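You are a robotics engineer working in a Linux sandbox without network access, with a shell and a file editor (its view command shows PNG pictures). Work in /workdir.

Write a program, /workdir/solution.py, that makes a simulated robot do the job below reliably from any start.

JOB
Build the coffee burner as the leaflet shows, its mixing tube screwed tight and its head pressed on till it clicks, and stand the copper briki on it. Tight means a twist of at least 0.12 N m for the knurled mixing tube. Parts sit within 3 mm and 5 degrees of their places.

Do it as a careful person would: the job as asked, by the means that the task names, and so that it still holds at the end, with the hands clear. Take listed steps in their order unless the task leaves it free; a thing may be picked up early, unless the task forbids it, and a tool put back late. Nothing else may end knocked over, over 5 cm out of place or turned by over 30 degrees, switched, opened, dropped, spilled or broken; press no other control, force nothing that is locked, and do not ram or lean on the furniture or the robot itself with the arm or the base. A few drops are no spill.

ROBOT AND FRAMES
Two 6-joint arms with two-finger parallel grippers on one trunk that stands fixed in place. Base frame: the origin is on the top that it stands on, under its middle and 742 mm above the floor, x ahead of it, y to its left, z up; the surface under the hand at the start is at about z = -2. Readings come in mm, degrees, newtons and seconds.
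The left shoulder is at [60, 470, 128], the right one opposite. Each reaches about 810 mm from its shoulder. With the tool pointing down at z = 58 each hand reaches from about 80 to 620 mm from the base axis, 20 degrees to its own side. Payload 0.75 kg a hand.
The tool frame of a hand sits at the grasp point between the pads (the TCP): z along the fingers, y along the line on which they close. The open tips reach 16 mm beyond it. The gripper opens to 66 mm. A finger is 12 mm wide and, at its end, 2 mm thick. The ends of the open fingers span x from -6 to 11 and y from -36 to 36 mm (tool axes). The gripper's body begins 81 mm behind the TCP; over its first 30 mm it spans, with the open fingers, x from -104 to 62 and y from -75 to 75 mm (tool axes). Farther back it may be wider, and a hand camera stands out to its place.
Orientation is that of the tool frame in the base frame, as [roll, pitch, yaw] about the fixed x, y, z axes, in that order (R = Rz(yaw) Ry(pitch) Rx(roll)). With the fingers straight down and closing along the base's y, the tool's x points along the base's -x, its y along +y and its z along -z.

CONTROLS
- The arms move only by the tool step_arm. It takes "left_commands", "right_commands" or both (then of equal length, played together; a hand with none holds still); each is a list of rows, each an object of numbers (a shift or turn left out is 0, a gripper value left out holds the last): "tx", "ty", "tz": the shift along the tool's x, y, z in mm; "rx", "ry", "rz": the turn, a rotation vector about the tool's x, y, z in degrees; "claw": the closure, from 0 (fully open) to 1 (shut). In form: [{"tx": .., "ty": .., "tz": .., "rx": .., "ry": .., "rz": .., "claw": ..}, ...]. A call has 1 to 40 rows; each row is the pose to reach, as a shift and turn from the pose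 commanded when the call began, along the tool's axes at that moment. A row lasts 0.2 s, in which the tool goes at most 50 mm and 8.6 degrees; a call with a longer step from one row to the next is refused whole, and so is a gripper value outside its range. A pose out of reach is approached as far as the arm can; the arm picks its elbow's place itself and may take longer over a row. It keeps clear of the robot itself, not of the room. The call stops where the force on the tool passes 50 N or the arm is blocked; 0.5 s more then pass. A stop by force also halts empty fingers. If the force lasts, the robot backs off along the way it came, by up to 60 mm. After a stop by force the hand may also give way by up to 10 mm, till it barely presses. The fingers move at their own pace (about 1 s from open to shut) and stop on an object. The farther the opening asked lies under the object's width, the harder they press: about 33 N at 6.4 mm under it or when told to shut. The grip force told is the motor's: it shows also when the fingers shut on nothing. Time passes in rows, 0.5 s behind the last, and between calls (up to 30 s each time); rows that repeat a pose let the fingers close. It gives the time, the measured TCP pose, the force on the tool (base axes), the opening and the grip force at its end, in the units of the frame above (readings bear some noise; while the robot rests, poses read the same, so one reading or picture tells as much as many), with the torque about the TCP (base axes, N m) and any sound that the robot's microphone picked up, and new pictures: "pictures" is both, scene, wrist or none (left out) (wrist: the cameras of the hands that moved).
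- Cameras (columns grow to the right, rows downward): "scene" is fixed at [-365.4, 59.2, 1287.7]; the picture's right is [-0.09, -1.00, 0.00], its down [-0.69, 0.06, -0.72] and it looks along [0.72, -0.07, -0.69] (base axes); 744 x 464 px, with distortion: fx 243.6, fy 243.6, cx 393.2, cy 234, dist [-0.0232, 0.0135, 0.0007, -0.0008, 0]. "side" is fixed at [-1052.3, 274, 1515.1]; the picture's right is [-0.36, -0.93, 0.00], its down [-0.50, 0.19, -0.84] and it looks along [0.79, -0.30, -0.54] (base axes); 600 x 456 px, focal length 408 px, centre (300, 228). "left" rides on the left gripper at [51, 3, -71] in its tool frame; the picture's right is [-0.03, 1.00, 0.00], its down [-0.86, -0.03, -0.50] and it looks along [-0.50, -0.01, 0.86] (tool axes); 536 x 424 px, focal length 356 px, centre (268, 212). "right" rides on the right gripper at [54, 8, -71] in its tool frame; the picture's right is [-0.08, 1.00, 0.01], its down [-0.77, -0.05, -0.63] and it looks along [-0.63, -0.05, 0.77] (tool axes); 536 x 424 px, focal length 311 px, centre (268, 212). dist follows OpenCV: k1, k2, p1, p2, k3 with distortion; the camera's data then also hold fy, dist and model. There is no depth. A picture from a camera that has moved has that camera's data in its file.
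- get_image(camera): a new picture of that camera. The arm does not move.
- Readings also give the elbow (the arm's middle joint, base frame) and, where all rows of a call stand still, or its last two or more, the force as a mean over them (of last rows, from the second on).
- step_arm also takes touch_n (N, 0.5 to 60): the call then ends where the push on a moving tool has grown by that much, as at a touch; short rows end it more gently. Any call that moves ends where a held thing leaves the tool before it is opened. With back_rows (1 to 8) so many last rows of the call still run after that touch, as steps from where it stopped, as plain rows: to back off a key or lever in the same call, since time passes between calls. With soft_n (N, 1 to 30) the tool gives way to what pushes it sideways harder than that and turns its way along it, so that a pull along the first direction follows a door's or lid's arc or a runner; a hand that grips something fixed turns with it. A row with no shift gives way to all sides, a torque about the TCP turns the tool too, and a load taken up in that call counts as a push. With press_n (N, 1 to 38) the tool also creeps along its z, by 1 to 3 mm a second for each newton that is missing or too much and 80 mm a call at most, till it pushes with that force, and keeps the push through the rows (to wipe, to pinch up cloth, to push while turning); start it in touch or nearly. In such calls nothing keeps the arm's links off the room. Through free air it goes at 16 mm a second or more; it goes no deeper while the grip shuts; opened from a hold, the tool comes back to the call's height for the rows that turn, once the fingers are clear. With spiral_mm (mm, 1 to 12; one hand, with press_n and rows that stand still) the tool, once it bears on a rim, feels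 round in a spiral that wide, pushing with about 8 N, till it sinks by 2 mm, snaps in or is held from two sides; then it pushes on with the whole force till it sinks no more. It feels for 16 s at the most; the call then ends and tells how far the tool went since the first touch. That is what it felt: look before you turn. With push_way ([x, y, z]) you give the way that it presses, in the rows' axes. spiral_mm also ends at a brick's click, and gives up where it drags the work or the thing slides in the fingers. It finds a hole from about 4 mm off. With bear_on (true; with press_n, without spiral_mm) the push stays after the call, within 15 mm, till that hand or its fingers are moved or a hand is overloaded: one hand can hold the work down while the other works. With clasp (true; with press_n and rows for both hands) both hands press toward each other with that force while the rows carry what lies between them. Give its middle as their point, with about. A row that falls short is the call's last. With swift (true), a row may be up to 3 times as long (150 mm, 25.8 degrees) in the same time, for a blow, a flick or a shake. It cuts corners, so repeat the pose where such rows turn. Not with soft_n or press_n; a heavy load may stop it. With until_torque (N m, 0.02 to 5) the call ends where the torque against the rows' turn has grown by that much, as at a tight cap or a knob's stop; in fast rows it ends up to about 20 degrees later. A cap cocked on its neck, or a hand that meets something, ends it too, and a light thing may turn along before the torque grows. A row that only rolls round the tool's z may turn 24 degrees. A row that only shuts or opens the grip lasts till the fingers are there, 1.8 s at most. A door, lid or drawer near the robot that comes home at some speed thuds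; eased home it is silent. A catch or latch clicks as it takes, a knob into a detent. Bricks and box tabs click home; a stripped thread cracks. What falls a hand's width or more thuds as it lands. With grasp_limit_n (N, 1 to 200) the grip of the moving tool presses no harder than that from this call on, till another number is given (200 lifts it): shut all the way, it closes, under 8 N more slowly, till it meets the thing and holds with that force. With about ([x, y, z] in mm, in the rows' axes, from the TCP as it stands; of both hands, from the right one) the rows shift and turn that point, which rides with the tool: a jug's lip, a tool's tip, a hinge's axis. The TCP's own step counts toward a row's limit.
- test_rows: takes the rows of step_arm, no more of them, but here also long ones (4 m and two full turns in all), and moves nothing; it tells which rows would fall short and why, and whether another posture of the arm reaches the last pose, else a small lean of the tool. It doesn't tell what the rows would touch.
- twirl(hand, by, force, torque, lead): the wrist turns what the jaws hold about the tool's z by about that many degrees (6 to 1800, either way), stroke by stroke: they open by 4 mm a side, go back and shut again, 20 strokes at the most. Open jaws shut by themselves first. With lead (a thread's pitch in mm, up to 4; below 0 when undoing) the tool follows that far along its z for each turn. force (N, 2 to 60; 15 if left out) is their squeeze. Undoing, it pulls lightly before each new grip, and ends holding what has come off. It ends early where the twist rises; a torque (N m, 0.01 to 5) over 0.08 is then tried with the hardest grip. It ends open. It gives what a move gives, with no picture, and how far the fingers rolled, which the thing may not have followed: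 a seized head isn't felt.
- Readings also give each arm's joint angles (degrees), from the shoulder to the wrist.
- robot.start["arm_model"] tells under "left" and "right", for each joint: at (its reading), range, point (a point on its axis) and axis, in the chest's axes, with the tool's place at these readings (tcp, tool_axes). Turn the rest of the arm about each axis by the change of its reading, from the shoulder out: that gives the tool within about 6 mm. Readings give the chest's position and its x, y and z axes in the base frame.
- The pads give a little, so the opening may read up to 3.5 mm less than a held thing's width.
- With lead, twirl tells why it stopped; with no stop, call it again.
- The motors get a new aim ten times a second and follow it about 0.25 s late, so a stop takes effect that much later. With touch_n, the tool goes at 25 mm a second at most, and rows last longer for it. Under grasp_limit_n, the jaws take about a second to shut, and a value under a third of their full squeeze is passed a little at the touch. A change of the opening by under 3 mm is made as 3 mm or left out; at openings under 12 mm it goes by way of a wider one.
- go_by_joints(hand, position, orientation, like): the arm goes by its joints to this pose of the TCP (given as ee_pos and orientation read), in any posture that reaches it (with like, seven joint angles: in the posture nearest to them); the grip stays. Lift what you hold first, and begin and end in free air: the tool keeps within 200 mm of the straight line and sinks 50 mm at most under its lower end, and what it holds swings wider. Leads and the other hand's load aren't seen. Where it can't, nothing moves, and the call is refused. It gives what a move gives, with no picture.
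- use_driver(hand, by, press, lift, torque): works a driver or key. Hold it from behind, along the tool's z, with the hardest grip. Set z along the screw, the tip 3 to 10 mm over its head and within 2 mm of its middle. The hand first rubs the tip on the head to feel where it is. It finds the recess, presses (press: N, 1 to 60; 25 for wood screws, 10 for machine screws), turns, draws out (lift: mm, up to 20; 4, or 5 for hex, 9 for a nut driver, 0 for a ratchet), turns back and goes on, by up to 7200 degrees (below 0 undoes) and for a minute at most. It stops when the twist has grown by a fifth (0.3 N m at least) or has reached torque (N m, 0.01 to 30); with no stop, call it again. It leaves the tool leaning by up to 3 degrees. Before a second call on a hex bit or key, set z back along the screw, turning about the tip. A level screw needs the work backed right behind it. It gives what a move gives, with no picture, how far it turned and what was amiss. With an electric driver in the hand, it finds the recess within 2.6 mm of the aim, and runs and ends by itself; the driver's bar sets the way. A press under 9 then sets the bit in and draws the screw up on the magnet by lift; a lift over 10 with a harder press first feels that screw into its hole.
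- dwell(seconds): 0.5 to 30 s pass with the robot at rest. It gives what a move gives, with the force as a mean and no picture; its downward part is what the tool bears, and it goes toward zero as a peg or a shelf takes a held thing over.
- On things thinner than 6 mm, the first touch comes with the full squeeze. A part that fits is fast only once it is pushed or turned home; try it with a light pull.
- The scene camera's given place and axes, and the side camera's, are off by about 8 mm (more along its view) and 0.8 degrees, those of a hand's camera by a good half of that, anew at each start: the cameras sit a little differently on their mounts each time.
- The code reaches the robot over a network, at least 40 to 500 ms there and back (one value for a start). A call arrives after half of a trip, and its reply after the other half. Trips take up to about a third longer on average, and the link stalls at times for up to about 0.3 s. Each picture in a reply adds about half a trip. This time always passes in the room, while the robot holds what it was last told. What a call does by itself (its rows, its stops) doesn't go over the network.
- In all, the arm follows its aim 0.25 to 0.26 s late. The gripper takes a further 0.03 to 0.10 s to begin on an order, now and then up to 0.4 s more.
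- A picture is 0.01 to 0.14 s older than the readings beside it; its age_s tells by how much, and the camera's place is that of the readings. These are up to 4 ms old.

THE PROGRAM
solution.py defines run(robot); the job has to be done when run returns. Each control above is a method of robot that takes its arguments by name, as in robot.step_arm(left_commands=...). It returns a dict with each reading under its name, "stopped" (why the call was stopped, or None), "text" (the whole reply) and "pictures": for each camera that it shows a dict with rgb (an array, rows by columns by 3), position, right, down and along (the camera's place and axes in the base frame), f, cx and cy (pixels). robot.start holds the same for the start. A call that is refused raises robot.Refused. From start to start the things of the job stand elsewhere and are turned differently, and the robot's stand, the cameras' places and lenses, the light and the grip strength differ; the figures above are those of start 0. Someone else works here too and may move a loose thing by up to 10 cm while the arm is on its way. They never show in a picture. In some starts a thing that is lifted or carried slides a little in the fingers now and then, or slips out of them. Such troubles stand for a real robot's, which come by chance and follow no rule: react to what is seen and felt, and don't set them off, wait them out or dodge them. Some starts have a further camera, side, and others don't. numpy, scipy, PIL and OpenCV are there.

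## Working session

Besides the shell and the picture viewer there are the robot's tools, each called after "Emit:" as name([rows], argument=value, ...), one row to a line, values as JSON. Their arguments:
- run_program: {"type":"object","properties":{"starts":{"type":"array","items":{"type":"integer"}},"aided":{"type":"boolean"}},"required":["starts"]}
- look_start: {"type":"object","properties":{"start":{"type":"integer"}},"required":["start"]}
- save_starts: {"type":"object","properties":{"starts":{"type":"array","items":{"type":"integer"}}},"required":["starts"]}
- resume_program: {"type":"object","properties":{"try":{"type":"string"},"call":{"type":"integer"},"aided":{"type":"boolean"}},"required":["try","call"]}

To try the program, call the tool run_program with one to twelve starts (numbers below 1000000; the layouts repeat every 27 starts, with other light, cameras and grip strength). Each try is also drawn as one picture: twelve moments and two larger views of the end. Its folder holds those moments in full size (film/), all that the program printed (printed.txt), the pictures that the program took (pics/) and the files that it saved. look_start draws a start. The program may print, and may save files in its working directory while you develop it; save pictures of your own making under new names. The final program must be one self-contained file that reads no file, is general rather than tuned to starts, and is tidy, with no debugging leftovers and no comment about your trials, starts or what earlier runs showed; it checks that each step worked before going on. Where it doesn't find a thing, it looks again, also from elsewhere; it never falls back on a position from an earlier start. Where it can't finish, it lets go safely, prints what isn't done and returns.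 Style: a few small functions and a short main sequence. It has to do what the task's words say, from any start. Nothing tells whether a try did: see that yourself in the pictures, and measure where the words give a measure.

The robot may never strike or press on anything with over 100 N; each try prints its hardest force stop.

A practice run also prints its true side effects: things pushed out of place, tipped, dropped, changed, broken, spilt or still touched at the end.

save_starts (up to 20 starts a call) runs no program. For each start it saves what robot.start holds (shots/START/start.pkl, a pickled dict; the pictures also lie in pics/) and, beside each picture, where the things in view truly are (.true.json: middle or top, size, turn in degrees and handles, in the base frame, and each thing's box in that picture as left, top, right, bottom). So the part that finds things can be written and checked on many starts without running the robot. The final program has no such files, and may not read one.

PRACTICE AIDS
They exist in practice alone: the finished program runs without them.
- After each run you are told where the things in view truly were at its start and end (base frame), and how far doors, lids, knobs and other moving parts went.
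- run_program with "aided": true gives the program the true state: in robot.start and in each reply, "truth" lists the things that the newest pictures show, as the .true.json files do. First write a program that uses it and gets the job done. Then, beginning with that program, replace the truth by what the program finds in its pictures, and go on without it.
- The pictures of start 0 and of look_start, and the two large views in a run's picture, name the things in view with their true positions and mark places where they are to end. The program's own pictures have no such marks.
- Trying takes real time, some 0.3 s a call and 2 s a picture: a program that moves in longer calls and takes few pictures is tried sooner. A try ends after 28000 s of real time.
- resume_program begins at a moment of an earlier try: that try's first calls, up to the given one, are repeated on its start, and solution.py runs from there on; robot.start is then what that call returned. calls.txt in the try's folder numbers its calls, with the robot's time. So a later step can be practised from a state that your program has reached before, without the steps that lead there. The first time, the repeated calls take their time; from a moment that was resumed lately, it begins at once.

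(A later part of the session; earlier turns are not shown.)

```bash
cd /workdir && cat src/h_skill.py src/i_main.py
```

```text
# ---------------------------------------------------------------- handling the parts

ENTRY = dict(tube=6.5, head=0, cap=7.5, rest=22, briki=0)  # how deep each part drops into its seat
TIGHT = 0.12  # N m


def overhang(thing, tool, opening):
    """How far open fingers must draw back before they can rise without catching under an arm or a handle."""
    balls = np.vstack([hand_balls(opening) + np.r_[height * tool[2, :3], 0] for height in range(0, 45, 3)])
    for back in (0, *range(9, 30, 3)):
        points = apply(inv(thing.pose) @ tool @ up(-0.7 * back), balls[:, :3])
        if (thing.shape.gaps(points).min(1) > balls[:, 3]).all():
            return back
    return 0


def descend(bench, arm, tool, across, back=0):
    clear = tool @ up(-back)
    bench.travel(arm, inverse(arm.hand, up(40) @ clear))
    for goal, bounds in ((up(18) @ clear, (2, 4)), (up(4) @ clear, (across, 1.7)), (tool, (across, 1))):
        arm.slide(goal)
        arm.settle(goal, 10 * UP, *bounds)
    print('   #%d down' % arm.robot.n, unframe(inv(tool) @ arm.pose) * np.repeat([1, 57.3], 3))  # DEBUG


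def land(arm, tool):
    """Sinks in small steps toward a tool pose till something bears the hand. Gives its height over that pose."""
    before, height = np.inf, arm.pose[2, 3] - tool[2, 3]
    while height < before - 0.6:
        if height < -8:
            raise Trouble(f'there is nothing under the {arm.hand} hand')
        arm.sink(np.clip(height + 1, 2, 6))
        before, height = height, arm.pose[2, 3] - tool[2, 3]
        print('      #%d land' % arm.robot.n, round(height, 1), (arm.held.pose - tool @ arm.hold)[:2, 3] if arm.held else '')  # DEBUG
    return height


def grip(arm, thing, width):
    arm.set_opening(0)
    arm.grip = arm.opening
    print('   #%d grip' % arm.robot.n, arm.opening, round(arm.opening - width, 1))  # DEBUG
    if not max(1, width - 8) < arm.opening < width + 3:
        raise Trouble(f'the fingers did not close on the {thing.kind}')


def release(arm, back=0):
    """Takes the load off, opens as wide as before the grip and rises."""
    arm.press(0)
    arm.held = None
    arm.set_opening(arm.gap)
    if back:
        arm.slide(arm.pose @ up(-back))
    arm.slide(up(40) @ arm.pose)


def look_down(bench, arm, thing, tool):
    """Takes the hand over a tool pose at a thing, and looks at the thing from there."""
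    bench.travel(arm, inverse(arm.hand, up(45) @ tool))
    tilt = 0.008 if np.abs(thing.pose[2, :3]).max() > 0.998 else 0.03
    return look(bench, arm.picture(), thing, (5, 5, 2, tilt, tilt, 0.1))


def pick(bench, arm, thing, grasp):
    """Grips a thing, unless a last look shows that this grasp no longer suits. Tells whether it did."""
    planned, thing.seat = thing.pose, None
    arm.set_opening(grasp.gap)
    pic = look_down(bench, arm, thing, planned @ grasp.pose)
    if thing is bench.tube:
        look_for_neck(bench, pic)
    tool, flat = thing.pose @ grasp.pose, tip_height(thing, planned, planned @ grasp.pose, grasp.gap) < 1.7
    q = inverse(arm.hand, up(4 * flat) @ tool)
    if apart(thing.pose, planned) > 8 or strain(q) == np.inf or bench.room(arm, q, thing) < 0:
        return False
    descend(bench, arm, up(4 * flat) @ tool, 1.0, overhang(thing, tool, arm.gap))
    if flat:
        land(arm, tool)
        thing.pose = up(tip_height(thing, thing.pose, arm.pose, arm.opening)) @ thing.pose
    grip(arm, thing, grasp.width)
    hold = inv(arm.pose) @ thing.pose
    hold[1, 3] -= (hold @ grasp.pose)[1, 3]
    arm.held, arm.hold, thing.taken_from, thing.slot = thing, hold, thing.pose, None
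    return True


def hover(bench, arm, pose):
    """Joints that hold a thing at this pose. A pot rest, which would merge with its dark socket, is held aside."""
    for shift in product((25, 0), (28, -28), [0] * (arm.held.kind == 'rest')):
        q = inverse(arm.hand, pose @ frame(shift) @ inv(arm.hold))
        if strain(q) < 3 and bench.clearance(arm, q) > 8:
            return q
    return inverse(arm.hand, pose @ inv(arm.hold))


def carry(bench, arm, goal, seated):
    """Takes the held thing over its goal, sees how it is held and where the body is, and puts it down if it can."""
    thing, seat = arm.held, inv(bench.body.pose) @ goal
    entry = ENTRY[thing.kind] * bench.size * seated
    for aside in (0, 2, -2, 3.5, -3.5):
        bench.travel(arm, hover(bench, arm, up(entry + 25) @ goal))
        pic = arm.picture()
        look_in_hand(bench, pic)
        if seated:
            last = look_at_body(bench, pic)
            if last is not pic:
                look_in_hand(bench, last)
            goal = bench.body.pose @ seat
        tool = goal @ inv(arm.hold)
        q = inverse(arm.hand, tool)
        if strain(q) == np.inf or bench.room(arm, q, thing) < BRUSH:
            return
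        bench.travel(arm, inverse(arm.hand, up(entry + 25) @ tool))
        if feel_in(arm, frame(aside * np.cross(UP, tool[:3, 1])) @ goal, entry):
            return let_go(bench, arm, goal, seat if seated else None)
        arm.slide(up(25) @ arm.pose)
    raise Trouble(f'the {thing.kind} does not go into its seat')


def feel_in(arm, goal, entry):
    """Lowers the held thing toward a pose, wiggling it if it has so deep a way into a seat. Tells whether it got there."""
    tool = goal @ inv(arm.hold)
    arm.slide(up(entry + 4) @ tool)
    arm.settle(up(entry + 3.5) @ tool, arm.hold[:3, 3], 0.5, 2.2)
    print('   #%d over' % arm.robot.n, arm.held.pose[:3, 3] - goal[:3, 3], np.degrees(unframe(arm.held.pose @ inv(goal))[3:]))  # DEBUG
    for radius in (0, 1.5, 2.5, 2.0):
        if radius:
            arm.wiggle(arm.held.pose[:3, 3], goal[:3, 3], radius)
        print('   sunk', radius)  # DEBUG
        height = land(arm, tool)
        if height < max(4, entry / 2 * (radius > 1.5)) or not entry:
            return True
        if height > entry / 2 and norm((arm.held.pose - goal)[:2, 3]) > 3:
            break
    return False


def let_go(bench, arm, pose, seat):
    thing = arm.held
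    release(arm, overhang(thing, arm.pose, arm.gap))
    thing.pose = pose
    if seat is not None:
        check_seat(bench, arm, thing, seat)


def check_seat(bench, arm, thing, seat):
    """Looks whether a part that was just let go sits where it belongs."""
    thing.seat = seat
    if bench.clearance(arm, arm.q, OPEN) > 3:
        arm.set_opening(OPEN)
    pic = look_from_above(bench, arm) if thing is bench.briki else look_at_body(bench, arm.picture(), 0.15)
    thing.seat = None
    look(bench, pic, thing, (2, 2, 2, 0.008, 0.008, 0.03) if thing is bench.briki else (2, 2, 2, 0.03, 0.03, 0.03))
    off = unframe(inv(bench.body.pose @ seat) @ thing.pose)
    print('   seat', thing.kind, off * np.repeat([1, 57.3], 3))  # DEBUG
    if norm(off[:2]) > (7 if thing is bench.briki else 3) or abs(off[2]) > 6 or norm(off[3:5]) > 0.12 or abs(off[5]) > 0.2:
        raise Trouble(f'the {thing.kind} does not sit right')
    thing.seat = inv(bench.body.pose) @ thing.pose if thing is bench.briki else seat


def set_down(bench, arm):
    """Puts what the hand holds on a free spot of the table, the same way up as it was found."""
    thing = arm.held
    way = resting(thing, frame(turn=unframe(thing.taken_from)[3:]))
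    options = [stance(bench, arm, present_grasp(arm), thing, spot @ turn @ way)
               for spot in free_spots(bench, thing) for turn in turns(4)]
    carry(bench, arm, min(options, key=lambda option: option[0])[1], False)


def drag(bench, thing):
    """Sets the shut finger tips on a thing and draws it into the open."""
    arm, hold, shift = best_drag(bench, thing)
    mark(bench, f'drag {thing.kind} {arm.hand} {apply(hold, TIP)} {shift}')  # DEBUG
    above = up(apply(thing.pose, thing.shape.corners)[:, 2].max() - apply(thing.pose @ hold, TIP)[2] + 6)
    look_down(bench, arm, thing, above @ thing.pose @ hold)
    arm.set_opening(0)
    descend(bench, arm, above @ thing.pose @ hold, 1.5)
    land(arm, thing.pose @ hold)
    arm.slide(frame(shift - 2 * UP) @ arm.pose)
    arm.slide(up(45) @ arm.pose)


def mount(bench, thing, seat):
    """Brings a part to its seat, a pose in the body's frame."""
    for _ in range(8):
        if thing.seat is not None and apart(thing.seat, seat) < 10:
            return
        move = next_move(bench, thing, seat)
        mark(bench, f'{thing.kind} cost {move.cost:.1f} {move.arm.hand} lean {np.degrees(np.arccos(-move.grasp.pose[2, 2])):.0f} w {move.grasp.width:.1f} to {move.goal[:3, 3]}')  # DEBUG
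        if move.cost == np.inf:
            thing.lost = True
            if move.arm.held:
                set_down(bench, move.arm)
            elif thing.slot is None and thing.seat is None:
                drag(bench, thing)
            raise Trouble(f'no grasp suited the {thing.kind} as it was')
        thing.misses.append((move.arm.hand, move.grasp.pose))
        thing.pose = move.start
        if not move.arm.held and pick(bench, move.arm, thing, move.grasp):
            move.arm.slide(up(45) @ move.arm.pose)
        if move.arm.held:
            carry(bench, move.arm, move.goal, move.seat is not None)
        thing.misses.pop()
    raise Trouble(f'the {thing.kind} takes too many moves')


def come_over(bench, arm, roll, opening, height, tip):
    """Brings the point `tip` of the upright hand onto the burner's axis."""
    def tool():
        q = inverse(arm.hand, bench.body.pose @ up(height * bench.size) @ rot('y', np.pi))
        return forward(arm.hand, np.r_[q[:5], roll]) @ frame(-np.array(tip))

    arm.set_opening(opening)
    bench.travel(arm, inverse(arm.hand, up(45) @ tool()))
    look_at_body(bench, arm.picture(), 0.15)
    descend(bench, arm, tool(), 0.7)


def screw_stroke(arm, end, idle, force):
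    """Turns the gripped tube, bearing down so that the body stays put. Gives the highest twist that it kept up."""
    floor, twists, heavy = arm.pose[2, 3] - 6, [0.05] * 4, 0
    arm.press(force)
    while arm.q[5] < end and arm.pose[2, 3] > floor and heavy < 14 and np.mean(twists[-4:]) < 0.28:
        level = max(np.mean(twists[-3:]), twists[-1] - 0.025)
        twists.append(arm.roll(0.02 if level > 0.1 else 0.07 if level > 0.045 else 0.17) - idle)
        heavy += level > 0.1
    print('      stroke', force, round(idle, 3), np.mean(twists[4:]).round(3), (100 * np.array(twists[-16:])).round().astype(int), len(twists), heavy, round(arm.pose[2, 3] - floor, 1))  # DEBUG
    return np.convolve(twists, [0.25] * 4).max()


def tighten(bench):
    """Screws the tube down its stud till it takes far more than the asked twist, or clearly more again and again."""
    mount(bench, bench.tube, up(95 * bench.size))
    arm, rolls = upright_hand(bench)
    mark(bench, f'tighten {arm.hand} {len(rolls)}')  # DEBUG
    force, excess = 15, 0
    for _ in range(6 + 250 // len(rolls)):
        come_over(bench, arm, rolls[0], 36, 116, (0, 0, 0))
        idle = np.mean([arm.roll(0.025) for _ in range(9)][1:])
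        grip(arm, bench.tube, 22 * bench.size)
        body, height = bench.body.pose, arm.pose[2, 3]
        twist = screw_stroke(arm, rolls[-1] - 0.17, idle, force)
        fingers_slid = arm.pose[2, 3] < height - 4
        release(arm)
        look_at_body(bench, arm.picture(), 0.2)
        body_turned = abs(unframe(inv(body) @ bench.body.pose)[5]) > 0.07
        force = np.clip(force + (6 if body_turned else -3 if fingers_slid else 0), 9, 27)
        excess = excess + twist - TIGHT if twist > TIGHT else 0
        if excess > 0.15:
            print('      tight ', round(idle, 3), excess)  # DEBUG
            bench.tube.seat = up(91.4 * bench.size)
            return
    raise Trouble('the tube does not come tight')


def press_head(bench):
    """Sets the head on the tube's neck and presses it with the finger tips, ever harder, till it clicks."""
    mount(bench, bench.head, up(129 * bench.size))
    arm, rolls = upright_hand(bench)
    mark(bench, f'press {arm.hand} {len(rolls)}')  # DEBUG
    come_over(bench, arm, np.median(rolls), 16 * bench.size, 143, TIP)
    arm.sink(10)
    for force in (12, 20, 27, 33, 38, 42):
        clicked = any(a.clicked for a in bench.arms)
        r = arm.press(min(force, 20) if clicked else force)
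        print('      press', force, r[arm.hand + '_force'], (inv(bench.body.pose) @ arm.pose @ up(15.5))[:3, 3] / bench.size)  # DEBUG
        if clicked:
            break
    arm.press(0)
    arm.slide(up(45) @ arm.pose)
    if not any(a.clicked for a in bench.arms):
        bench.head.seat = None
        raise Trouble('the head does not click on')
    bench.head.seat = up(124 * bench.size)


def stand_briki(bench):
    """Stands the briki on the pot rests and shifts it till it is central, its handle beside the knob."""
    briki, seat = bench.briki, up(158.9 * bench.size)
    for tolerance in np.linspace(1.3, 2.2, 7):
        mount(bench, briki, seat)
        shift = inv(briki.seat) @ seat
        if norm(shift[:2, 3]) < tolerance and abs(unframe(shift)[5]) < 0.05:
            return
        move = next_move(bench, briki, seat)
        mark(bench, f'briki nudge {move.cost:.1f} {move.arm.hand}')  # DEBUG
        shallow = move.grasp._replace(pose=up(4) @ move.grasp.pose)  # on the flat of the pads, the rim stays level
        if move.cost < np.inf and pick(bench, move.arm, briki, shallow):
            feel_in(move.arm, briki.taken_from @ shift, 0)
            let_go(bench, move.arm, briki.taken_from @ shift, seat)
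    raise Trouble('the briki does not come to stand centrally')


def back_off(bench):
    """After a mishap: lets go of what is not being carried, and lifts the hands clear of what stopped them."""
    stopped = not all(arm.aim_known for arm in bench.arms)
    for arm in bench.arms:
        arm.aim_known = not stopped  # a stop resets the commanded poses of both arms
        if arm.pose[2, 3] < 250:
            arm.press(0)
            if not arm.held and 1 < arm.opening < arm.gap - 3:
                arm.set_opening(arm.gap)
            ways = [(0, 0, 35), *bench.rng.uniform((-20, -20, 10), (20, 20, 30), (12 * stopped, 3))]
            arm.slide(max([frame(way) @ arm.pose for way in ways],
                          key=lambda T: min(15, bench.clearance(arm, inverse(arm.hand, T))) + T[2, 3] / 5))


# ---------------------------------------------------------------- the job

def persist(bench, step):
    """Does a step. After a mishap it backs off, finds what has gone astray and tries again."""
    for attempt in range(12):
        try:
            if attempt:
                back_off(bench)
                find_lost(bench)
            step(bench)
            return True
        except (Trouble, bench.arms[0].robot.Refused) as trouble:
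            print('Mishap:', trouble)
            mishap(bench, attempt)  # DEBUG
    return False


def withdraw(bench):
    """Sets down what is still held and takes both hands clear."""
    for arm in sorted(bench.arms, key=lambda arm: -abs(arm.q[0])):
        if arm.held:
            set_down(bench, arm)
        bench.park(arm)


def run(robot):
    bench = Bench(robot)
    steps = [('find the body', get_bearings),
             ('find the parts', find_lost),
             ('screw the tube on tight', tighten),
             ('press the head on', press_head),
             ('lay the cap on', lambda b: mount(b, b.cap, up(131.5 * b.size))),
             *[(f'fit pot rest {n}', lambda b: mount(b, *next_rest(b))) for n in (1, 2, 3, 4)],
             ('find the knob', lambda b: find_knob(b, [look_from_above(b, b.arms[int(b.body.pose[1, 3] < 0)])])),
             ('stand the briki on', stand_briki)]
    while steps and persist(bench, steps[0][1]):
        steps.pop(0)
    persist(bench, withdraw)
    print('Not done: ' + ', '.join(name for name, _ in steps) if steps else 'The burner is built and the briki is on it.')
```

```bash
cd /workdir && cat src/a_geo.py src/b_shapes.py src/d_arm.py
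```

```text
"""Builds the coffee burner (tube, head, cap, four pot rests) and stands the briki on it.

Lengths are in mm and angles in radians. A pose is a 4 x 4 matrix in the base frame.
"""
from collections import namedtuple
from functools import lru_cache
from itertools import chain, product

import cv2
import numpy as np
from numpy.linalg import inv, norm
from scipy.linalg import block_diag
from scipy.optimize import least_squares
from scipy.spatial import ConvexHull
from scipy.spatial.transform import Rotation


class Trouble(Exception):
    """A step did not work out."""


# ---------------------------------------------------------------- geometry

UP = np.array([0.0, 0.0, 1.0])


def frame(shift=(0, 0, 0), turn=None):
    T = np.eye(4)
    T[:3, 3] = shift
    if turn is not None:
        T[:3, :3] = Rotation.from_rotvec(np.array(turn, float)).as_matrix()
    return T


def unframe(T):
    return np.r_[T[:3, 3], Rotation.from_matrix(T[:3, :3]).as_rotvec()]


def rot(axis, angle):
    i, j = {'x': (1, 2), 'y': (2, 0), 'z': (0, 1)}[axis]
    T = np.eye(4)
    T[i, i] = T[j, j] = np.cos(angle)
    T[j, i] = np.sin(angle)
    T[i, j] = -T[j, i]
    return T


def up(height):
    return frame(height * UP)


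def turns(n):
    return [rot('z', 2 * np.pi * k / n) for k in range(n)]


def apply(T, points):
    return np.asarray(points, float) @ T[:3, :3].T + T[:3, 3]


def apart(A, B):
    return norm(A[:3, 3] - B[:3, 3])


def spread(pose, sigmas, axes=None):
    """Covariance of a pose that may shift along and turn about `axes` (by default those of the base)."""
    T = inv(pose) @ (frame(pose[:3, 3]) if axes is None else axes)
    R = T[:3, :3]
    A = np.block([[R, np.cross(T[:3, 3], R.T).T], [np.zeros((3, 3)), R]]) * sigmas
    return A @ A.T


# ---------------------------------------------------------------- kinematics

SIDE = {'left': -1.0, 'right': 1.0}
UPPER, FORE, TOOL, CRANK = 305.9, 300.0, 199.8, np.radians(11.22)
LOWEST, HIGHEST = np.radians([[-170, -90, 25, -165, 12, -168], [170, 67, 147, 165, 122, 168]])


def shoulder(hand):
    return np.array([60.0, -470.0 * SIDE[hand], 128.0])


def upper_arm(hand, q):
    return frame(shoulder(hand)) @ rot('z', q[0]) @ rot('y', q[1] + CRANK)


def forward(hand, q):
    forearm = upper_arm(hand, q) @ up(UPPER) @ rot('y', q[2] - CRANK) @ up(FORE)
    return forearm @ rot('z', q[3]) @ rot('y', q[4]) @ rot('z', q[5]) @ up(TOOL)


def inverse(hand, T):
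    w = T[:3, 3] - TOOL * T[:3, 2] - shoulder(hand)
    bend = np.arccos(min(1, (w @ w - UPPER ** 2 - FORE ** 2) / (2 * UPPER * FORE)))
    lean = np.arctan2(np.hypot(w[0], w[1]), w[2]) - np.arctan2(FORE * np.sin(bend), UPPER + FORE * np.cos(bend))
    waist = np.arctan2(w[1], w[0])
    M = (rot('z', waist) @ rot('y', lean + bend)).T @ T
    return np.array([waist, lean - CRANK, bend + CRANK, np.arctan2(M[1, 2], M[0, 2]),
                     np.arctan2(np.hypot(M[0, 2], M[1, 2]), M[2, 2]), np.arctan2(M[2, 1], -M[2, 0])])


def jacobian(hand, q, point):
    """How a point that rides with the tool shifts and turns per radian of each joint."""
    back = inv(forward(hand, q)) @ frame(point)
    return np.array([unframe(frame(-point) @ forward(hand, q + e) @ back) for e in 1e-5 * np.eye(6)]).T / 1e-5


def read_pose(reply, hand):
    turn = Rotation.from_euler('xyz', reply[hand + '_orientation'], degrees=True)
    return frame(reply[hand + '_ee_pos'], turn.as_rotvec())


def read_joints(reply, hand):
    """The joint readings, which come rounded, sharpened with the pose reading."""
    s = SIDE[hand]
    q = np.radians(np.delete(reply[hand + '_joint angles'], 2) * [s, 1, 1, s, 1, s])
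    T, F = read_pose(reply, hand), forward(hand, q)
    noise = np.repeat([0.2, 1e-3], 3)
    miss = np.r_[T[:3, 3] - F[:3, 3], unframe(T @ inv(F))[3:]] / noise
    J = jacobian(hand, q, T[:3, 3]) / noise[:, None]
    return q + np.linalg.solve(J.T @ J + np.eye(6) / 5e-4 ** 2, J.T @ miss)


def overhead(hand, swing, reach, height):
    """Joints for a hand that points down, swung toward the middle by so many degrees."""
    T = frame(shoulder(hand) * (1, 1, 0)) @ rot('z', np.radians(swing) * SIDE[hand]) @ frame((reach, 0, height))
    return inverse(hand, T @ rot('y', np.pi + 0.15))


# ---------------------------------------------------------------- shapes

def lathe(*rings, sides=36):
    a = np.arange(sides) * 2 * np.pi / sides
    return np.vstack([np.c_[r * np.cos(a), r * np.sin(a), np.full(sides, z)] for r, z in rings])


def box(xs, ys, zs):
    return np.array(list(product(xs, ys, zs)), float)


class Shape:
    """A union of convex pieces, with points along the edges that a camera can see, and `inner` and `outer` ones.

    `rims` are the edges of hollows. `shade` tells whether the faces look darker (-1) or lighter (1) than
    what is behind them, or either (0); the first `bright` pieces have light tops.
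    """

    def __init__(self, pieces, rims=(), bright=0, shade=-1, step=2.0, size=1.0):
        self.pieces = [size * p for p in pieces]
        self.corners = np.vstack(self.pieces)
        self.low, self.high = self.corners.min(0), self.corners.max(0)
        hulls = [ConvexHull(p) for p in self.pieces]
        self.planes = [np.unique(h.equations.round(5), axis=0) for h in hulls]
        cloud = np.random.default_rng(0).uniform(self.low, self.high, (2000, 3))
        gaps = self.gaps(cloud).min(1)
        self.inner, self.outer = cloud[gaps < -1][:80], cloud[gaps > 4][:30]
        lines = []
        for rim in rims:
            normal = UP * np.sign(np.cross(rim[1] - rim[0], rim[2] - rim[1]))
            lines += [(size * a, size * b, normal, normal, -1, 1, -1) for a, b in zip(rim, np.roll(rim, -1, 0))]
        for k, h in enumerate(hulls):
            for i, j in zip(np.repeat(np.arange(h.nsimplex), 3), h.neighbors.ravel()):
                n1, n2 = h.equations[i, :3], h.equations[j, :3]
                a, b = h.points[np.intersect1d(h.simplices[i], h.simplices[j])]
                if n1 @ n2 < 0.9999 and np.cross(n1, n2) @ (b - a) > 0:
                    lines.append((a, b, n1, n2, *(1 if k < bright and n[2] > 0.9 else shade for n in (n1, n2)), k))
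        rows = []
        for a, b, *faces in lines:
            n = max(1, round(norm(b - a) / step))
            rows += [np.hstack([a + (b - a) * (i + 0.5) / n, (b - a) / norm(b - a), *faces]) for i in range(n)]
        rows = np.array(rows)
        piece = rows[:, 14:]
        seam = (self.gaps(rows[:, :3]) < 0.02) & (piece != np.arange(len(pieces))) & (piece >= 0)
        crease = self.gaps(rows[:, :3] + 0.1 * (rows[:, 6:9] + rows[:, 9:12])) < 0
        rows = rows[~seam.any(1) | crease.any(1)]
        self.points, self.along, self.n1, self.n2, self.shades, self.piece = np.split(rows, [3, 6, 9, 12, 14], axis=1)

    def gaps(self, points):
        """About how far each point lies outside each piece."""
        return np.array([(points @ p[:, :3].T + p[:, 3]).max(1) for p in self.planes]).T

    def hides(self, eye, points, grow=-0.05):
        hidden = np.zeros(len(points), bool)
        for p in self.planes:
            slope = (points - eye) @ p[:, :3].T + 1e-9
            t = (grow - p[:, :3] @ eye - p[:, 3]) / slope
            hidden |= np.where(slope < 0, t, 0).max(1) < np.minimum(np.where(slope > 0, t, 1).min(1), 1)
        return hidden

    def edges(self, eye):
        """The edge points seen from `eye`, their directions, and the signs of the steps in brightness and in depth there."""
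        view = eye - self.points
        a, b = (view * self.n1).sum(1) > 0, (view * self.n2).sum(1) > 0
        step = np.sign(a * self.shades[:, 0] - b * self.shades[:, 1])
        side_on = norm(np.cross(self.along, view), axis=1) / norm(view, axis=1)  # foreshortened edges keep fewer points
        i = np.flatnonzero(((a != b) | (step != 0)) & (side_on > 0.25 + np.arange(len(view)) * 0.37 % 0.6))
        i = i[~self.hides(eye, self.points[i]) | (self.piece[i, 0] < 0)]
        return self.points[i], self.along[i], np.c_[step, 1 * a - b][i]


def make_shapes(size):
    """The kit at a given scale. Each part has its origin under its foot."""
    socket = box((39.6, 60.4), (-5.45, 5.45), (91.4, 112))
    slot = np.array([(42, -3, 112), (58, -3, 112), (58, 3, 112), (42, 3, 112)])
    knob = apply(rot('z', -np.pi / 4) @ up(81.5) @ rot('y', np.pi / 2), lathe((5, 44), (5, 74), sides=12))
    body = [lathe((62.7, 88.6), (62.7, 93.4), sides=72), *[apply(t, socket) for t in turns(4)], knob,
            lathe((60, 0), (60, 4)), lathe((45, 3), (45, 88.6)), lathe((4.75, 91.4), (4.75, 101.3), sides=16)]
    arm = np.vstack([box([-7], (-2, 2), (58.3, 68.6)), box([-36], (-2, 2), (63.4, 68.6))])
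    handle = apply(frame((24.2, 0, 49.8)) @ rot('y', 1.174), lathe((3.5, 0), (3.5, 90), sides=12))
    kit = {
        'body': dict(pieces=body, rims=[lathe((60.9, 93.4), sides=72)] + [apply(t, slot) for t in turns(4)],
                     bright=5, step=3),
        'tube': dict(pieces=[lathe((11, 0), (11, 32)), lathe((7.1, 32), (7.1, 38.8), (5.7, 40.2))],
                     rims=[lathe((5.1, 40.2)), lathe((6.5, 0))[::-1]], shade=0),
        'head': dict(pieces=[lathe((21.2, 0), (21.2, 15), sides=48)], rims=[lathe((16.5, 15)), lathe((7.2, 9.1))],
                     bright=1, shade=0),
        'cap': dict(pieces=[lathe((21.8, 8), (21.8, 12.7), sides=64), lathe((15, 0), (15.5, 8))]),
        'rest': dict(pieces=[box((-7, 7), (-2, 2), (0, 68.6)), arm], step=1.5),
        'briki': dict(pieces=[lathe((22.7, 48.5), (27, 62.5)), lathe((27.2, 0), (28.7, 1.8), (22.7, 48.5)), handle],
                      rims=[lathe((24.2, 62.5))], bright=1, shade=0, step=2.5),
        'rack': dict(pieces=[box((-26, 26), (-70, 70), (0, 21))], step=3)}
    return {kind: Shape(**drawing, size=size) for kind, drawing in kit.items()}


def fingers(opening, length=54):
    tip, root = box((-1.6, 8.2), (0.05, 1.6), [15.5]), box((-21.2, 18.9), (5.46, 25.6), [-38.3])
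    finger = np.vstack([tip, tip + (root - tip) * length / 54]) + (0, opening / 2, 0)
    return [finger, finger * (1, -1, 1)]


def hand_balls(opening):
    """Balls (x, y, z, radius) that fill the gripper, in the tool frame."""
    t = np.linspace(0, 1, 10)[:, None] ** 1.5
    balls = [(1 - t) * [x0, s * (opening / 2 + 1.5), 14, 2] + t * [x1, s * (opening / 2 + 19), -55, 13]
             for x0, x1 in ((0, -20), (7, 18)) for s in (1, -1)]
    return np.vstack(balls + [(0, y, -95, 23) for y in (-56, -28, 0, 28, 56)]
                     + [(48, 0, -85, 20), (-82, 0, -127, 35), (-45, 0, -135, 25), (0, 0, -140, 38), (0, 0, -170, 38)])


OPEN = 66.0
TIP = np.array([3.3, 0, 15.5])  # the point between the finger tips, in the tool frame
OPEN_FINGERS = Shape(fingers(OPEN), step=1)
MAST = Shape([lathe((56, -10), (52, 45)), box((-35, 35), (-35, 35), (45, 60)), lathe((35, 60), (35, 98)),
              np.vstack([lathe((21, 98)), lathe((21, 650)) - (150, 0, 0)])], step=50)
PEDESTAL = Shape([lathe((100, -140), (100, -100), (72, -60), (72, 30)), box((-200, 105), (-105, 105), (-150, -142))],
                 step=50)
LEAFLET = Shape([np.vstack([box((0, 205), (-225, 225), [0]), box([102], (-225, 225), [282])])], shade=0, step=8)


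# ---------------------------------------------------------------- moving an arm

FRICTION = np.radians([0.27, 0.14, 0.14, 0.1, 0.1, 0.3])  # how far an unloaded joint trails its aim
STIFFNESS = np.array([230, 230, 220, 100, 100, 45]) * 1e3  # N mm per radian
SCATTER = np.radians([0.1, 0.15, 0.15, 0.14, 0.14, 0.15])  # how exactly a joint comes to rest


def sag(q):
    """How far the arm's weight draws each joint from its aim."""
    (s1, s2, s3, s4), (_, c2, c3, c4) = [f([q[1] + CRANK, q[1] + q[2], q[3], q[4]]) for f in (np.sin, np.cos)]
    return np.radians([0, 0.95 * s1 + 0.6 * s2, 0.6 * s2, -0.35 * s2 * s3 * s4, 0.35 * (c2 * s4 + s2 * c3 * c4), 0])


def friction(q):
    return FRICTION + 0.48 * np.abs(sag(q))


class Arm:
    """One arm. `joints` and `aim` are in the robot's own reckoning; `q` and `pose` are corrected by `offset`."""

    def __init__(self, robot, hand):
        self.robot, self.hand = robot, hand
        self.offset = np.zeros(6)
        self.held = self.hold = None
        self.gap = self.grip = OPEN  # the last opening asked for, and that at which the fingers last met something
        self.clicked = False
        self.table_tone = None  # the table's colour to its camera
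        self.read(robot.start)
        self.aim, self.aim_known = self.joints, False
        camera = robot.start['pictures'][hand]
        axes = Rotation.from_matrix(np.array([camera['right'], camera['down'], camera['along']]).T)
        self.eye = inv(self.pose) @ frame(camera['position'], axes.as_rotvec())

    @property
    def q(self):
        return self.joints + self.offset

    @property
    def pose(self):
        return forward(self.hand, self.q)

    def read(self, reply):
        self.joints, self.opening = read_joints(reply, self.hand), reply[self.hand + '_gripper_width']
        self.clicked |= any(sound in reply.get('heard', '') for sound in ('snap', 'click'))
        if self.held:
            self.held.pose = self.pose @ self.hold
        return reply

    def rows(self, aims, claw=None):
        """One step_arm call through the given joint aims."""
        start, rows = inv(forward(self.hand, self.aim)), []
        for aim in aims:
            step = unframe(start @ forward(self.hand, aim)) * np.repeat([1, 180 / np.pi], 3)
            rows.append(dict(zip(('tx', 'ty', 'tz', 'rx', 'ry', 'rz'), step.tolist())))
            if claw is not None:
                rows[-1]['claw'] = float(np.clip(claw, 0, 1))
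        reply = self.read(self.robot.step_arm(**{self.hand + '_commands': rows}))
        self.aim = aims[-1]
        stopped = reply['stopped'] or 'short by' in reply['text'] and 'out of reach'
        if stopped:
            self.aim, self.aim_known = self.joints - sag(self.q), False
        if self.held and ('left the tool' in reply['text'] or self.opening < self.grip / 2):
            thing, self.held.lost, self.held = self.held, True, None
            raise Trouble(f'the {thing.kind} slipped out of the fingers')
        if stopped:
            raise Trouble(f'the {self.hand} arm fell short ({stopped})')
        return reply

    def regain_aim(self):
        """Rows count from the commanded pose. In free air, this sets that pose anew."""
        aim = self.joints - sag(self.q) - (0, 0.02, 0, 0, 0, 0)
        T = forward(self.hand, aim)
        angles = Rotation.from_matrix(T[:3, :3]).as_euler('xyz', degrees=True)
        self.read(self.robot.go_by_joints(hand=self.hand, position=T[:3, 3].tolist(), orientation=angles.tolist()))
        self.aim, self.aim_known = aim, True

    def move(self, *path, trim=0):
        """Goes through the joint positions of `path`, allowing for sag and friction."""
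        aims = [q - self.offset - sag(q) + trim + friction(q) * (1000 * (q - before)).clip(-1, 1)
                for before, q in zip((self.q, *path), path)]
        steps = []
        for a, b in zip([self.aim] + aims, aims):
            poses = [forward(self.hand, q) for q in np.linspace(a, b, 9)]
            hops = np.array([unframe(inv(p) @ n) for p, n in zip(poses, poses[1:])]) * 8
            count = int(max(norm(hops[:, :3], axis=1).max() / 30, norm(hops[:, 3:], axis=1).max() / 0.13)) + 1
            steps += list(np.linspace(a, b, count + 1)[1:])
        while len(steps) > 20:
            self.rows(steps[:20])
            steps = steps[20:]
        self.rows(steps + steps[-1:])

    def slide(self, goal):
        """Goes straight to a tool pose."""
        step = unframe(inv(self.pose) @ goal)
        shares = np.linspace(0, 1, 2 + int(norm(step[:3]) / 6))[1:]
        self.move(*[inverse(self.hand, self.pose @ frame(s * step[:3], s * step[3:])) for s in shares])

    def settle(self, goal, tip, across, height=1.5):
        """Nudges as few joints as it can till the point `tip` (tool frame) is within these bounds of its goal."""
        want, trim = inverse(self.hand, goal), 0
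        J = jacobian(self.hand, want, apply(goal, tip)) / np.array([[across, across, height, 0.025, 0.025, 0.02]]).T
        for _ in range(16):
            miss = J @ (want - self.q)
            if np.abs(miss).max() < 1:
                return True
            steps = [np.linalg.pinv(J * use) @ miss * use for use in product((0, 1), repeat=6) if any(use)]
            step = min(steps, key=lambda s: norm(miss - J @ s) ** 2 + norm(J * SCATTER * (s != 0)) ** 2 / 3)
            self.move(self.q + step, trim=trim)
            lag, play = self.joints - self.aim - sag(self.q) + trim, friction(self.q) + SCATTER
            trim = (trim - lag + lag.clip(-play, play)).clip(-0.021, 0.021)
        return False

    def sink(self, depth):
        """Lowers the hand by the shoulder alone, so that the other joints stay where they have settled."""
        lever = norm((self.pose[:3, 3] - shoulder(self.hand))[:2])
        aim = self.joints - sag(self.q) + (0, depth / lever + friction(self.q)[1], 0, 0, 0, 0)
        return self.rows([*np.linspace(self.aim, aim, 4)[1:], aim])

    def wiggle(self, tip, middle, radius):
        """Circles the point `tip` round `middle` by the wrist."""
        turn = np.linalg.pinv(jacobian(self.hand, self.q, tip)[:2] * (0, 0, 0, 1, 1, 0))
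        aim = np.r_[self.aim[:3], (self.joints - sag(self.q))[3:]] + turn @ (middle - tip)[:2]
        return self.rows([aim + radius * turn @ (np.cos(a), np.sin(a)) for a in 1.4 * np.arange(9)] + [aim] * 2)

    def press(self, force):
        """Bears down on what the hand touches with so many newtons; 0 takes all load off."""
        aim = self.joints - sag(self.q) - force * jacobian(self.hand, self.q, self.pose[:3, 3])[2] / STIFFNESS
        return self.rows([*np.linspace(self.aim, aim, 4)[1:], aim])

    def roll(self, angle):
        """Turns the last joint alone. Gives the torque on it."""
        aim = self.aim + (0, 0, 0, 0, 0, angle)
        return self.rows([*np.linspace(self.aim, aim, 2 + int(abs(angle) / 0.14))[1:], aim])[self.hand + '_ft_torque'][2]

    def set_opening(self, opening):
        self.gap = opening or self.gap
        return self.rows([self.aim] * 3, claw=1 - opening / OPEN)

    def picture(self):
        pic = Picture(self, self.robot.get_image(camera=self.hand)['pictures'][self.hand])
        pic.mask_fingers()
        return pic
```

```bash
cd /workdir && cat src/e_bench.py src/g_plan.py
```

```text
# ---------------------------------------------------------------- the bench and what is on it

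FAR_EDGE = 530  # the hands stay short of whatever stands behind the table


class Thing:
    def __init__(self, kind, shape, pose=None):
        self.kind, self.shape, self.pose = kind, shape, pose
        self.seat = None  # its pose in the body's frame, once it is on the burner
        self.slot = None  # its place in the rack, till it is set down elsewhere
        self.taken_from = None  # its pose when it was last picked up
        self.lost = False
        self.misses = []  # the hands and grasp poses that have failed on it


def strain(q):
    """How awkward a posture is; infinite beyond the joints' ranges."""
    room = np.minimum(q - LOWEST, HIGHEST - q)
    if room.min() < 0:
        return np.inf
    return (np.exp(-5 * room) + 8 * np.exp(-room * (40, 40, 15, 40, 40, 30))).sum() + 0.2 * abs(q[3]) + 0.05 * abs(q[5])


def unlike(a, b):
    return norm((a - b) * (1, 2, 2, 1, 1, 0.6))


class Bench:
    """The two arms, and where the things are as far as is known."""

    def __init__(self, robot):
        self.arms = [Arm(robot, hand) for hand in SIDE]
        self.size, self.table, self.shapes = 1.0, -5.0, make_shapes(1.0)
        kinds = ['body', 'briki', 'cap', 'head', 'rack', 'tube'] + ['rest'] * 4
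        self.kit = [Thing(kind, self.shapes[kind]) for kind in kinds]
        self.body, self.briki, self.cap, self.head, self.rack, self.tube, *self.rests = self.kit
        self.leaflet = Thing('leaflet', LEAFLET)
        self.fixtures = [self.leaflet, Thing('mast', MAST, np.eye(4)),
                         *[Thing('pedestal', PEDESTAL, frame(shoulder(hand))) for hand in SIDE]]
        self.rng = np.random.default_rng(0)
        self.overview = []  # pictures of the table that are yet to be searched

    def others(self, *things):
        return [t for t in self.kit + self.fixtures if t.pose is not None and t not in things]

    def gaps(self, points, thing):
        """How far each point is from all things but this one."""
        return np.min([t.shape.gaps(apply(inv(t.pose), points)).min(1) for t in self.others(thing) if not t.lost], 0)

    def set_pose(self, thing, pose):
        thing.pose = pose
        for arm in self.arms:
            if arm.held is thing:
                arm.hold = inv(arm.pose) @ pose
        for part in self.kit:
            if part.seat is not None:
                part.pose = self.body.pose @ part.seat

    def scene(self, arm, camera, *but):
        """The shapes of all things but these, with their poses in the frame of the arm's camera."""
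        return [(t.shape, inv(arm.eye) @ arm.hold if t is arm.held else inv(camera) @ t.pose)
                for t in self.others(*but) if not t.lost]

    def match(self, pic, thing, guess, cov):
        """Fits a thing to a picture. Gives its pose, the information on that pose and a score."""
        T, info, score = fit(thing.shape, pic, inv(pic.pose) @ guess, cov, self.scene(pic.arm, pic.pose, thing))
        return pic.pose @ T, info, score

    def clearance(self, arm, q, opening=None, ignore=()):
        """The gap that the arm at joints q, with what it holds, leaves to everything else."""
        T, upper = forward(arm.hand, q), upper_arm(arm.hand, q)
        balls = hand_balls(arm.opening if opening is None else opening)
        if arm.held and arm.held not in ignore:
            corners = apply(arm.hold, arm.held.shape.corners)
            balls = np.vstack([balls, np.c_[corners, np.zeros(len(corners))][::1 + len(corners) // 40]])
        hand = np.c_[apply(T, balls[:, :3]), balls[:, 3]]
        forearm = np.linspace(np.r_[apply(T, -TOOL * UP), 40], np.r_[apply(upper, UPPER * UP), 35], 8)
        along = apply(inv(upper), hand[:, :3])
        gap = min(40, (norm(along - along.clip(0, UPPER * UP), axis=1) - hand[:, 3]).min() - 55)
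        balls = np.vstack([hand, forearm])
        gap = min(gap, (balls[:, 2] - balls[:, 3])[balls[:, 3] > 10].min() - self.table, FAR_EDGE - (hand[:, 0] + hand[:, 3]).max())
        mast_as_reckoned = Thing('mast', MAST, T @ inv(forward(arm.hand, q - arm.offset - sag(q))))
        for thing in self.others(arm.held, *ignore) + [mast_as_reckoned]:
            points = apply(inv(thing.pose), balls[:, :3])
            near = np.maximum(thing.shape.low - points, points - thing.shape.high).max(1) - balls[:, 3] < gap
            if near.any():
                gap = min(gap, (thing.shape.gaps(points[near]).min(1) - balls[near, 3]).min())
        return gap

    def room(self, arm, q, thing, opening=None):
        """The clearance of an arm that handles this thing. With a pot rest, a finger tip may graze the cap."""
        return self.clearance(arm, q, opening, [thing, self.cap] if thing.kind == 'rest' else [thing])

    def route(self, arm, goal):
        """Joint positions that lead to the goal through free air, grown from both ends; or None."""
        ends = [(forward(arm.hand, q), self.clearance(arm, q) - 2) for q in (arm.q, goal)]

        def free(a, b, margin):
            for q in self.rng.permutation(np.linspace(a, b, 3 + int(norm((b - a) * (35, 35, 30, 15, 15, 10))))):
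                T = forward(arm.hand, q)
                if T[2, 3] < min(110, *[end[2, 3] - 3 + 0.2 * apart(T, end) for end, _ in ends]) \
                        or self.clearance(arm, q) < min(margin, *[gap + 0.2 * apart(T, end) for end, gap in ends]):
                    return False
            return True

        if free(arm.q, goal, 25):
            return [goal]
        trees = [[arm.q]], [[goal]]
        for n, margin in enumerate(np.linspace(25, 8, 240)):
            tree, other = trees[n % 2], trees[1 - n % 2]
            branch = tree[self.rng.integers(len(tree))]
            T = forward(arm.hand, branch[-1])
            shift = self.rng.normal((0, 0, 55), 25) + (shoulder(arm.hand) - T[:3, 3]) * self.rng.uniform(0, 0.15)
            q = inverse(arm.hand, frame(shift) @ T).clip(LOWEST, HIGHEST)
            if free(branch[-1], q, margin):
                tree.append(branch + [q])
                for rest in other[:1] + other[1:][-3:]:
                    if free(q, rest[-1], margin):
                        path = tree[-1] + rest[::-1]
                        return path[-2::-1] if n % 2 else path[1:]
        return None

    def travel(self, arm, goal):
        """Takes an arm to these joints, after the other one has made room."""
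        for other in self.arms:
            if other is not arm and abs(other.q[0]) > 0.2:
                self.park(other)
        self.drive(arm, goal)

    def park(self, arm):
        self.drive(arm, overhead(arm.hand, 0, 170, 320))

    def drive(self, arm, goal):
        if not arm.aim_known:
            arm.regain_aim()
        path = self.route(arm, goal)
        if path is None:
            raise Trouble(f'the {arm.hand} arm has no free way')
        arm.move(*path)

    def viewpoints(self, arm, point, distances, stray=0.0):
        """Random free postures that show a point clear of the fingers. Some keep the hand turned as it is."""
        found = []
        for n in range(2000):
            tilt, spin = frame(turn=self.rng.normal(0, (0.35, 0.35, 0))), rot('z', self.rng.uniform(0, 2 * np.pi))
            T = tilt @ spin @ rot('y', np.pi + 0.2) if n % 6 else arm.pose
            T[:3, 3] = point
            centre = arm.eye[:3, 3] + self.rng.uniform(*distances) * self.rng.normal((-0.34, 0, 0.94), (0, stray, 0))
            q = inverse(arm.hand, T @ frame(-centre))
            if len(found) < 50 and strain(q) < 1.2 and self.clearance(arm, q) > 32:
                found.append(q)
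        return found


# ---------------------------------------------------------------- calibration

def calibrate_eye(arm, pics):
    """Finds the camera's place on the hand from the outline of the open fingers."""
    fits = []
    for pic in pics:
        pic.free[:] = 1
        fits.append(fit(OPEN_FINGERS, pic, inv(arm.eye), np.diag([5, 4, 5, 0.006, 0.006, 0.006]) ** 2))
    best = sorted(fits, key=lambda f: -f[2])[:3]
    arm.eye = inv(frame(*np.split(np.median([unframe(arm.eye @ f[0]) for f in best], 0), 2))) @ arm.eye
    for pic in pics:
        pic.mask_fingers()


def body_views(bench, arm):
    """Pictures of the body from postures that differ as much as can be, each with the body's pose in it."""
    postures = bench.viewpoints(arm, apply(bench.body.pose, 85 * UP), (165, 250))
    views, taken, guess = [], [arm.q], bench.body.pose
    while postures and len(views) < 4 and len(taken) < 7:
        postures.sort(key=lambda q: min(unlike(q, t) for t in taken))
        taken.append(postures.pop())
        bench.travel(arm, taken[-1])
        pic = arm.picture()
        pose, _, _ = bench.match(pic, bench.body, guess, spread(guess, (22, 22, 12, 0.06, 0.06, 0.08), guess @ up(95)))
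        pose, info, score = bench.match(pic, bench.body, pose, spread(pose, (4, 4, 6, 0.04, 0.04, 0.08), pose @ up(95)))
        if score > 0.52:
            views.append((pic, inv(pic.pose) @ pose, info))
    return views


def solve_offsets(bench, views):
    """The joint offsets, camera twists, kit size and body pose that explain the views, and each view's misfit."""
    start = bench.body.pose
    sigmas = np.r_[([0.02, 0.015, 0.02, 0.06, 0.04, 0.04] + [0.003] * 3) * 2, 50, 50, 4, 0.2, 0.05]
    floor = spread(np.eye(4), (0.25, 0.25, 0.25, 0.0015, 0.0015, 0.0015), up(95))
    weights = [inv(np.linalg.cholesky(inv(info) + floor)) for _, _, info in views]

    def body(x):
        return frame(x[18:21]) @ start @ rot('z', x[21])

    def misfits(x):
        rows = []
        for (pic, T, _), weight in zip(views, weights):
            own = x[9 * bench.arms.index(pic.arm):]
            camera = forward(pic.arm.hand, pic.joints + own[:6]) @ frame(turn=own[6:9]) @ pic.arm.eye
            rows.append(weight @ unframe(inv(camera @ frame(T[:3, 3] * x[22]) @ T) @ body(x)))
        return np.array(rows)

    x = least_squares(lambda x: np.r_[misfits(x).ravel(), x / sigmas], np.zeros(23), x_scale=sigmas, method='lm').x
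    return x[:18].reshape(2, 9), 1 + x[22], body(x), norm(misfits(x), axis=1)


def calibrate(bench):
    """Brings both arms and the kit's size into one frame, with the body as the target. Gives its pictures."""
    views = [view for arm in bench.arms[::-1] * 2 for view in body_views(bench, arm)]
    while all(sum(view[0].arm is arm for view in views) >= 6 for arm in bench.arms):
        offsets, size, pose, misfit = solve_offsets(bench, views)
        print('cal', np.degrees(offsets).round(1).tolist(), round(size, 3), pose[:3, 3].round(1), misfit.round(1))  # DEBUG
        if misfit.max() < 7:
            for arm, x in zip(bench.arms, offsets):
                arm.offset, arm.eye = x[:6], frame(turn=x[6:]) @ arm.eye
            bench.size, bench.table, bench.body.pose, bench.shapes = size, pose[2, 3], pose, make_shapes(size)
            for thing in bench.kit:
                thing.shape = bench.shapes[thing.kind]
            return [view[0] for view in views]
        views.pop(misfit.argmax())
    raise Trouble('the views of the body do not agree')


# ---------------------------------------------------------------- choosing the next move

Grasp = namedtuple('Grasp', 'pose width gap cost')  # pose: the tool in the part's frame; gap: the opening before
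Move = namedtuple('Move', 'cost arm grasp start goal seat')  # seat: the goal in the body's frame, or None

BRUSH = -5  # how far a hand that has to put something down may be in the way of its neighbours
ROUND = ('tube', 'head', 'cap')
LEANS = [0, 12, -12, 25, -25, 41, -41, 49, -49]
STEEP = [70, -70, 90, -90, 110, -110, 130, -130]
# The ways to take each part, at size 1: the width between the pads, the point between them, how far the finger
# tips reach past that point, the sides to take it from, the leans about the closing line, the play and a cost.
GRIPS = dict(
    tube=[(22, (0, 0, 20), 7, turns(1), LEANS + STEEP, 14, 0),
          (22, (0, 0, 20), 5, turns(1), LEANS, 10, 2),
          (40, (0, 0, 20), 7, [rot('x', np.pi / 2), rot('x', -np.pi / 2)], [0], 12, 2)],
    head=[(42.4, (0, 0, 8.5), 4.5, turns(1), LEANS, 14, 0)],
    cap=[(43.6, (0, 0, 10.4), 4.5, turns(1), LEANS, 14, 0)],
    rest=[(42.5, (-14.5, 0, 66), 10, turns(4)[1::2], LEANS, 10, 0),
          (4, (0, 0, 60), 8, turns(2), LEANS, 12, 2.5),
          (4, (0, 0, 60), 3, turns(2), LEANS[5:], 12, 7),
          (14, (0, 0, 42), 5, turns(4)[1::2], LEANS[3:], 12, 5),
          (14, (0, 0, 42), -2.6, turns(4)[1::2], LEANS[5:], 12, 7),
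          (14, (0, 0, 42), -0.4, turns(4)[1::2], STEEP, 12, 7)],
    briki=[(52, (0, 0, 61.5), 11, turns(16), LEANS, 18, 0),
           (53, (0, 0, 24), 7, [turn @ rot('z', a) for turn in turns(4)[1::2] for a in (0.21, -0.21)], LEANS[5:], 18, 4)])


def grasps(bench, thing):
    for width, point, past, sides, leans, play, cost in GRIPS[thing.kind]:
        gap = min(OPEN, width * bench.size + play)
        balls = hand_balls(gap)
        for side, lean in product(sides, np.radians(leans)):
            pose = frame(bench.size * np.array(point)) @ side @ rot('y', np.pi + lean) @ frame(past * UP - TIP)
            if (thing.shape.gaps(apply(pose, balls[:, :3])).min(1) - balls[:, 3]).min() > 2:
                yield Grasp(pose, width * bench.size, gap, cost)


def present_grasp(arm):
    return Grasp(inv(arm.hold), arm.opening, arm.gap, 0)


def tip_height(thing, pose, tool, opening):
    """How far the finger tips stay above what a thing at this pose rests on."""
    return apply(tool, np.vstack(fingers(opening)))[:, 2].min() - apply(pose, thing.shape.corners)[:, 2].min()


def stance(bench, arm, grasp, thing, pose):
    """The cost of bringing a grasp down on a thing at this pose, and the pose, turned to suit if the thing is round."""
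    options = []
    for turn in turns(24 if thing.kind in ROUND else 1):
        T = pose @ turn @ grasp.pose
        if T[2, 2] < -0.62 and tip_height(thing, pose @ turn, T, grasp.gap) > -1:
            qs = [inverse(arm.hand, T), inverse(arm.hand, up(50) @ T)]
            options.append((max(map(strain, qs)) + 2 * np.arccos(min(1, -T[2, 2])) ** 2, pose @ turn, qs))
    best = np.inf, pose
    for cost, pose, qs in sorted(options, key=lambda option: option[0]):
        if cost + 0.3 < best[0]:
            gap = min(bench.room(arm, q, thing, grasp.gap) for q in qs)
            if gap > (BRUSH if arm.held else 0.5):
                best = min(best, (cost + (3 / gap if gap > 1 else 5 - 2 * gap), pose), key=lambda option: option[0])
    return best[0] + grasp.cost / 2, best[1]


def free_spots(bench, thing):
    """Clear places on the table between the arms."""
    spots = box(np.arange(50, 301, 50), np.arange(-300, 301, 50), [bench.table])
    room = np.min([bench.gaps(spots + height * UP, thing) for height in (5, 70)], 0)
    return [frame(spot) for spot in spots[room > 50]]


def free_sockets(bench):
    seats = [turn @ frame(bench.size * np.array([50, 0, 89.7])) for turn in turns(4)]
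    return [seat for seat in seats if all(rest.seat is None or apart(rest.seat, seat) > 10 for rest in bench.rests)]


def sockets_for(bench, thing):
    return [(bench.body.pose @ seat, seat) for seat in free_sockets(bench) if thing.kind == 'rest']


def table_places(bench, thing):
    ways = dict(tube=turns(1) + ON_SIDE[::3], briki=turns(4), rest=ON_FACE[::7]).get(thing.kind, turns(1))
    places = [(spot @ resting(thing, way), None) for spot in free_spots(bench, thing) for way in ways]
    return places[::3] if thing.kind == 'rest' else places


def next_move(bench, thing, seat):
    """The first move of the easiest way to bring a thing to its seat, by two stopovers at most."""
    keys = [(arm, present_grasp(arm)) for arm in bench.arms if arm.held]
    holding = bool(keys)
    keys += product(bench.arms, grasps(bench, thing))

    def weigh(pose):
        costs, poses = zip(*[stance(bench, arm, grasp, thing, pose) for arm, grasp in keys])
        return np.array(costs), poses

    first, starts = (np.where(np.arange(len(keys)), np.inf, 0), [thing.pose]) if holding else weigh(thing.pose)
    first = first + [sum(3 for hand, T in thing.misses if hand == a.hand and norm(T - g.pose) < 3) for a, g in keys]
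    places, tables, sockets = [], [], sockets_for(bench, thing)
    for more, enough in (([(bench.body.pose @ seat, seat)], 8), (sockets, 25), (table_places(bench, thing), 0)):
        places += more
        tables += [weigh(pose) for pose, _ in more]
        costs = np.array([table[0] for table in tables])
        hops = (costs[:, None] + costs).min(2) + 3
        total = first + costs + np.r_[0, np.minimum(hops[0], (hops + hops[0]).min(1))[1:]][:, None]
        if more and total.min() < enough or first.min() == np.inf:
            break
    place, key = np.unravel_index(total.argmin(), total.shape)
    return Move(total.min(), *keys[key], starts[key], tables[place][1][key], places[place][1])


def next_rest(bench):
    """The hardest free socket, while the others can still serve as stopovers, and the rest that suits it best."""
    rests, sockets = [rest for rest in bench.rests if rest.seat is None], free_sockets(bench)
    costs = np.array([[next_move(bench, rest, seat).cost for rest in rests] for seat in sockets])
    hardest = np.where(np.isfinite(costs), costs, 0).max(1).argmax()
    return rests[costs[hardest].argmin()], sockets[hardest]


def best_drag(bench, thing):
    """The arm, the tool's pose in the thing's frame and the shift that best draw a thing into the open."""
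    points, rng, options = apply(thing.pose, thing.shape.inner), bench.rng, []

    def crowding(shift):
        gaps = [bench.gaps(points + share * shift + UP, thing).min() for share in (0.2, 0.5, 1)]
        outward = norm(((points.mean(0) + shift)[:2] - (190, 0)) * (1, 0.3))
        return outward / 20 - min(gaps[2], 40) / 5 - 3 * min(*gaps, 0)

    def room(arm, tool):
        q = inverse(arm.hand, tool)
        return bench.room(arm, q, thing, 0) if strain(q) < 3 else 0

    shifts = [length * way[:3, 0] for way in turns(16) for length in (40, 70, 100)]
    shifts = sorted([(crowding(shift), shift) for shift in shifts], key=lambda option: option[0])[:20]
    for _, point, arm in product(range(12), points, bench.arms):
        spin, lean = rng.uniform((0, -0.6), (2 * np.pi, 0.6))
        tool = frame(point + 4 * UP) @ rot('z', spin) @ rot('y', np.pi + lean) @ frame(-TIP)
        if len(options) < 200 and room(arm, tool) > 2 and room(arm, up(45) @ tool) > 2:
            for cost, shift in shifts:
                gap = min(room(arm, frame(share * shift) @ tool) for share in (0, 0.33, 0.67, 1))
                if gap > 2:
                    options.append((cost + 30 / gap + abs(lean) + rng.normal(), arm, inv(thing.pose) @ tool, shift))
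    if not options:
        raise Trouble(f'the {thing.kind} is out of reach')
    return min(options, key=lambda option: option[0])[1:]


def roll_range(bench, arm):
    """The longest free run of the last joint's angles with the hand upright on the tube."""
    q, runs = inverse(arm.hand, bench.body.pose @ up(116 * bench.size) @ rot('y', np.pi)), [[]]
    for q[5] in np.radians(np.arange(-150, 151, 10)):
        above = inverse(arm.hand, up(45) @ forward(arm.hand, q))
        if all(strain(p) < np.inf and bench.clearance(arm, p, 36, [bench.tube, bench.head]) > 4 for p in (q, above)):
            runs[-1].append(q[5])
        else:
            runs.append([])
    return max(runs, key=len)


def upright_hand(bench):
    """The arm that works best straight over the burner, and the angles to which its last joint can go there."""
    arm, rolls = max([(arm, roll_range(bench, arm)) for arm in bench.arms],
                     key=lambda option: len(option[1]) - norm(shoulder(option[0].hand) - bench.body.pose[:3, 3]) / 30)
    if len(rolls) < 6:
        raise Trouble('no hand has room over the burner')
    return arm, rolls
```

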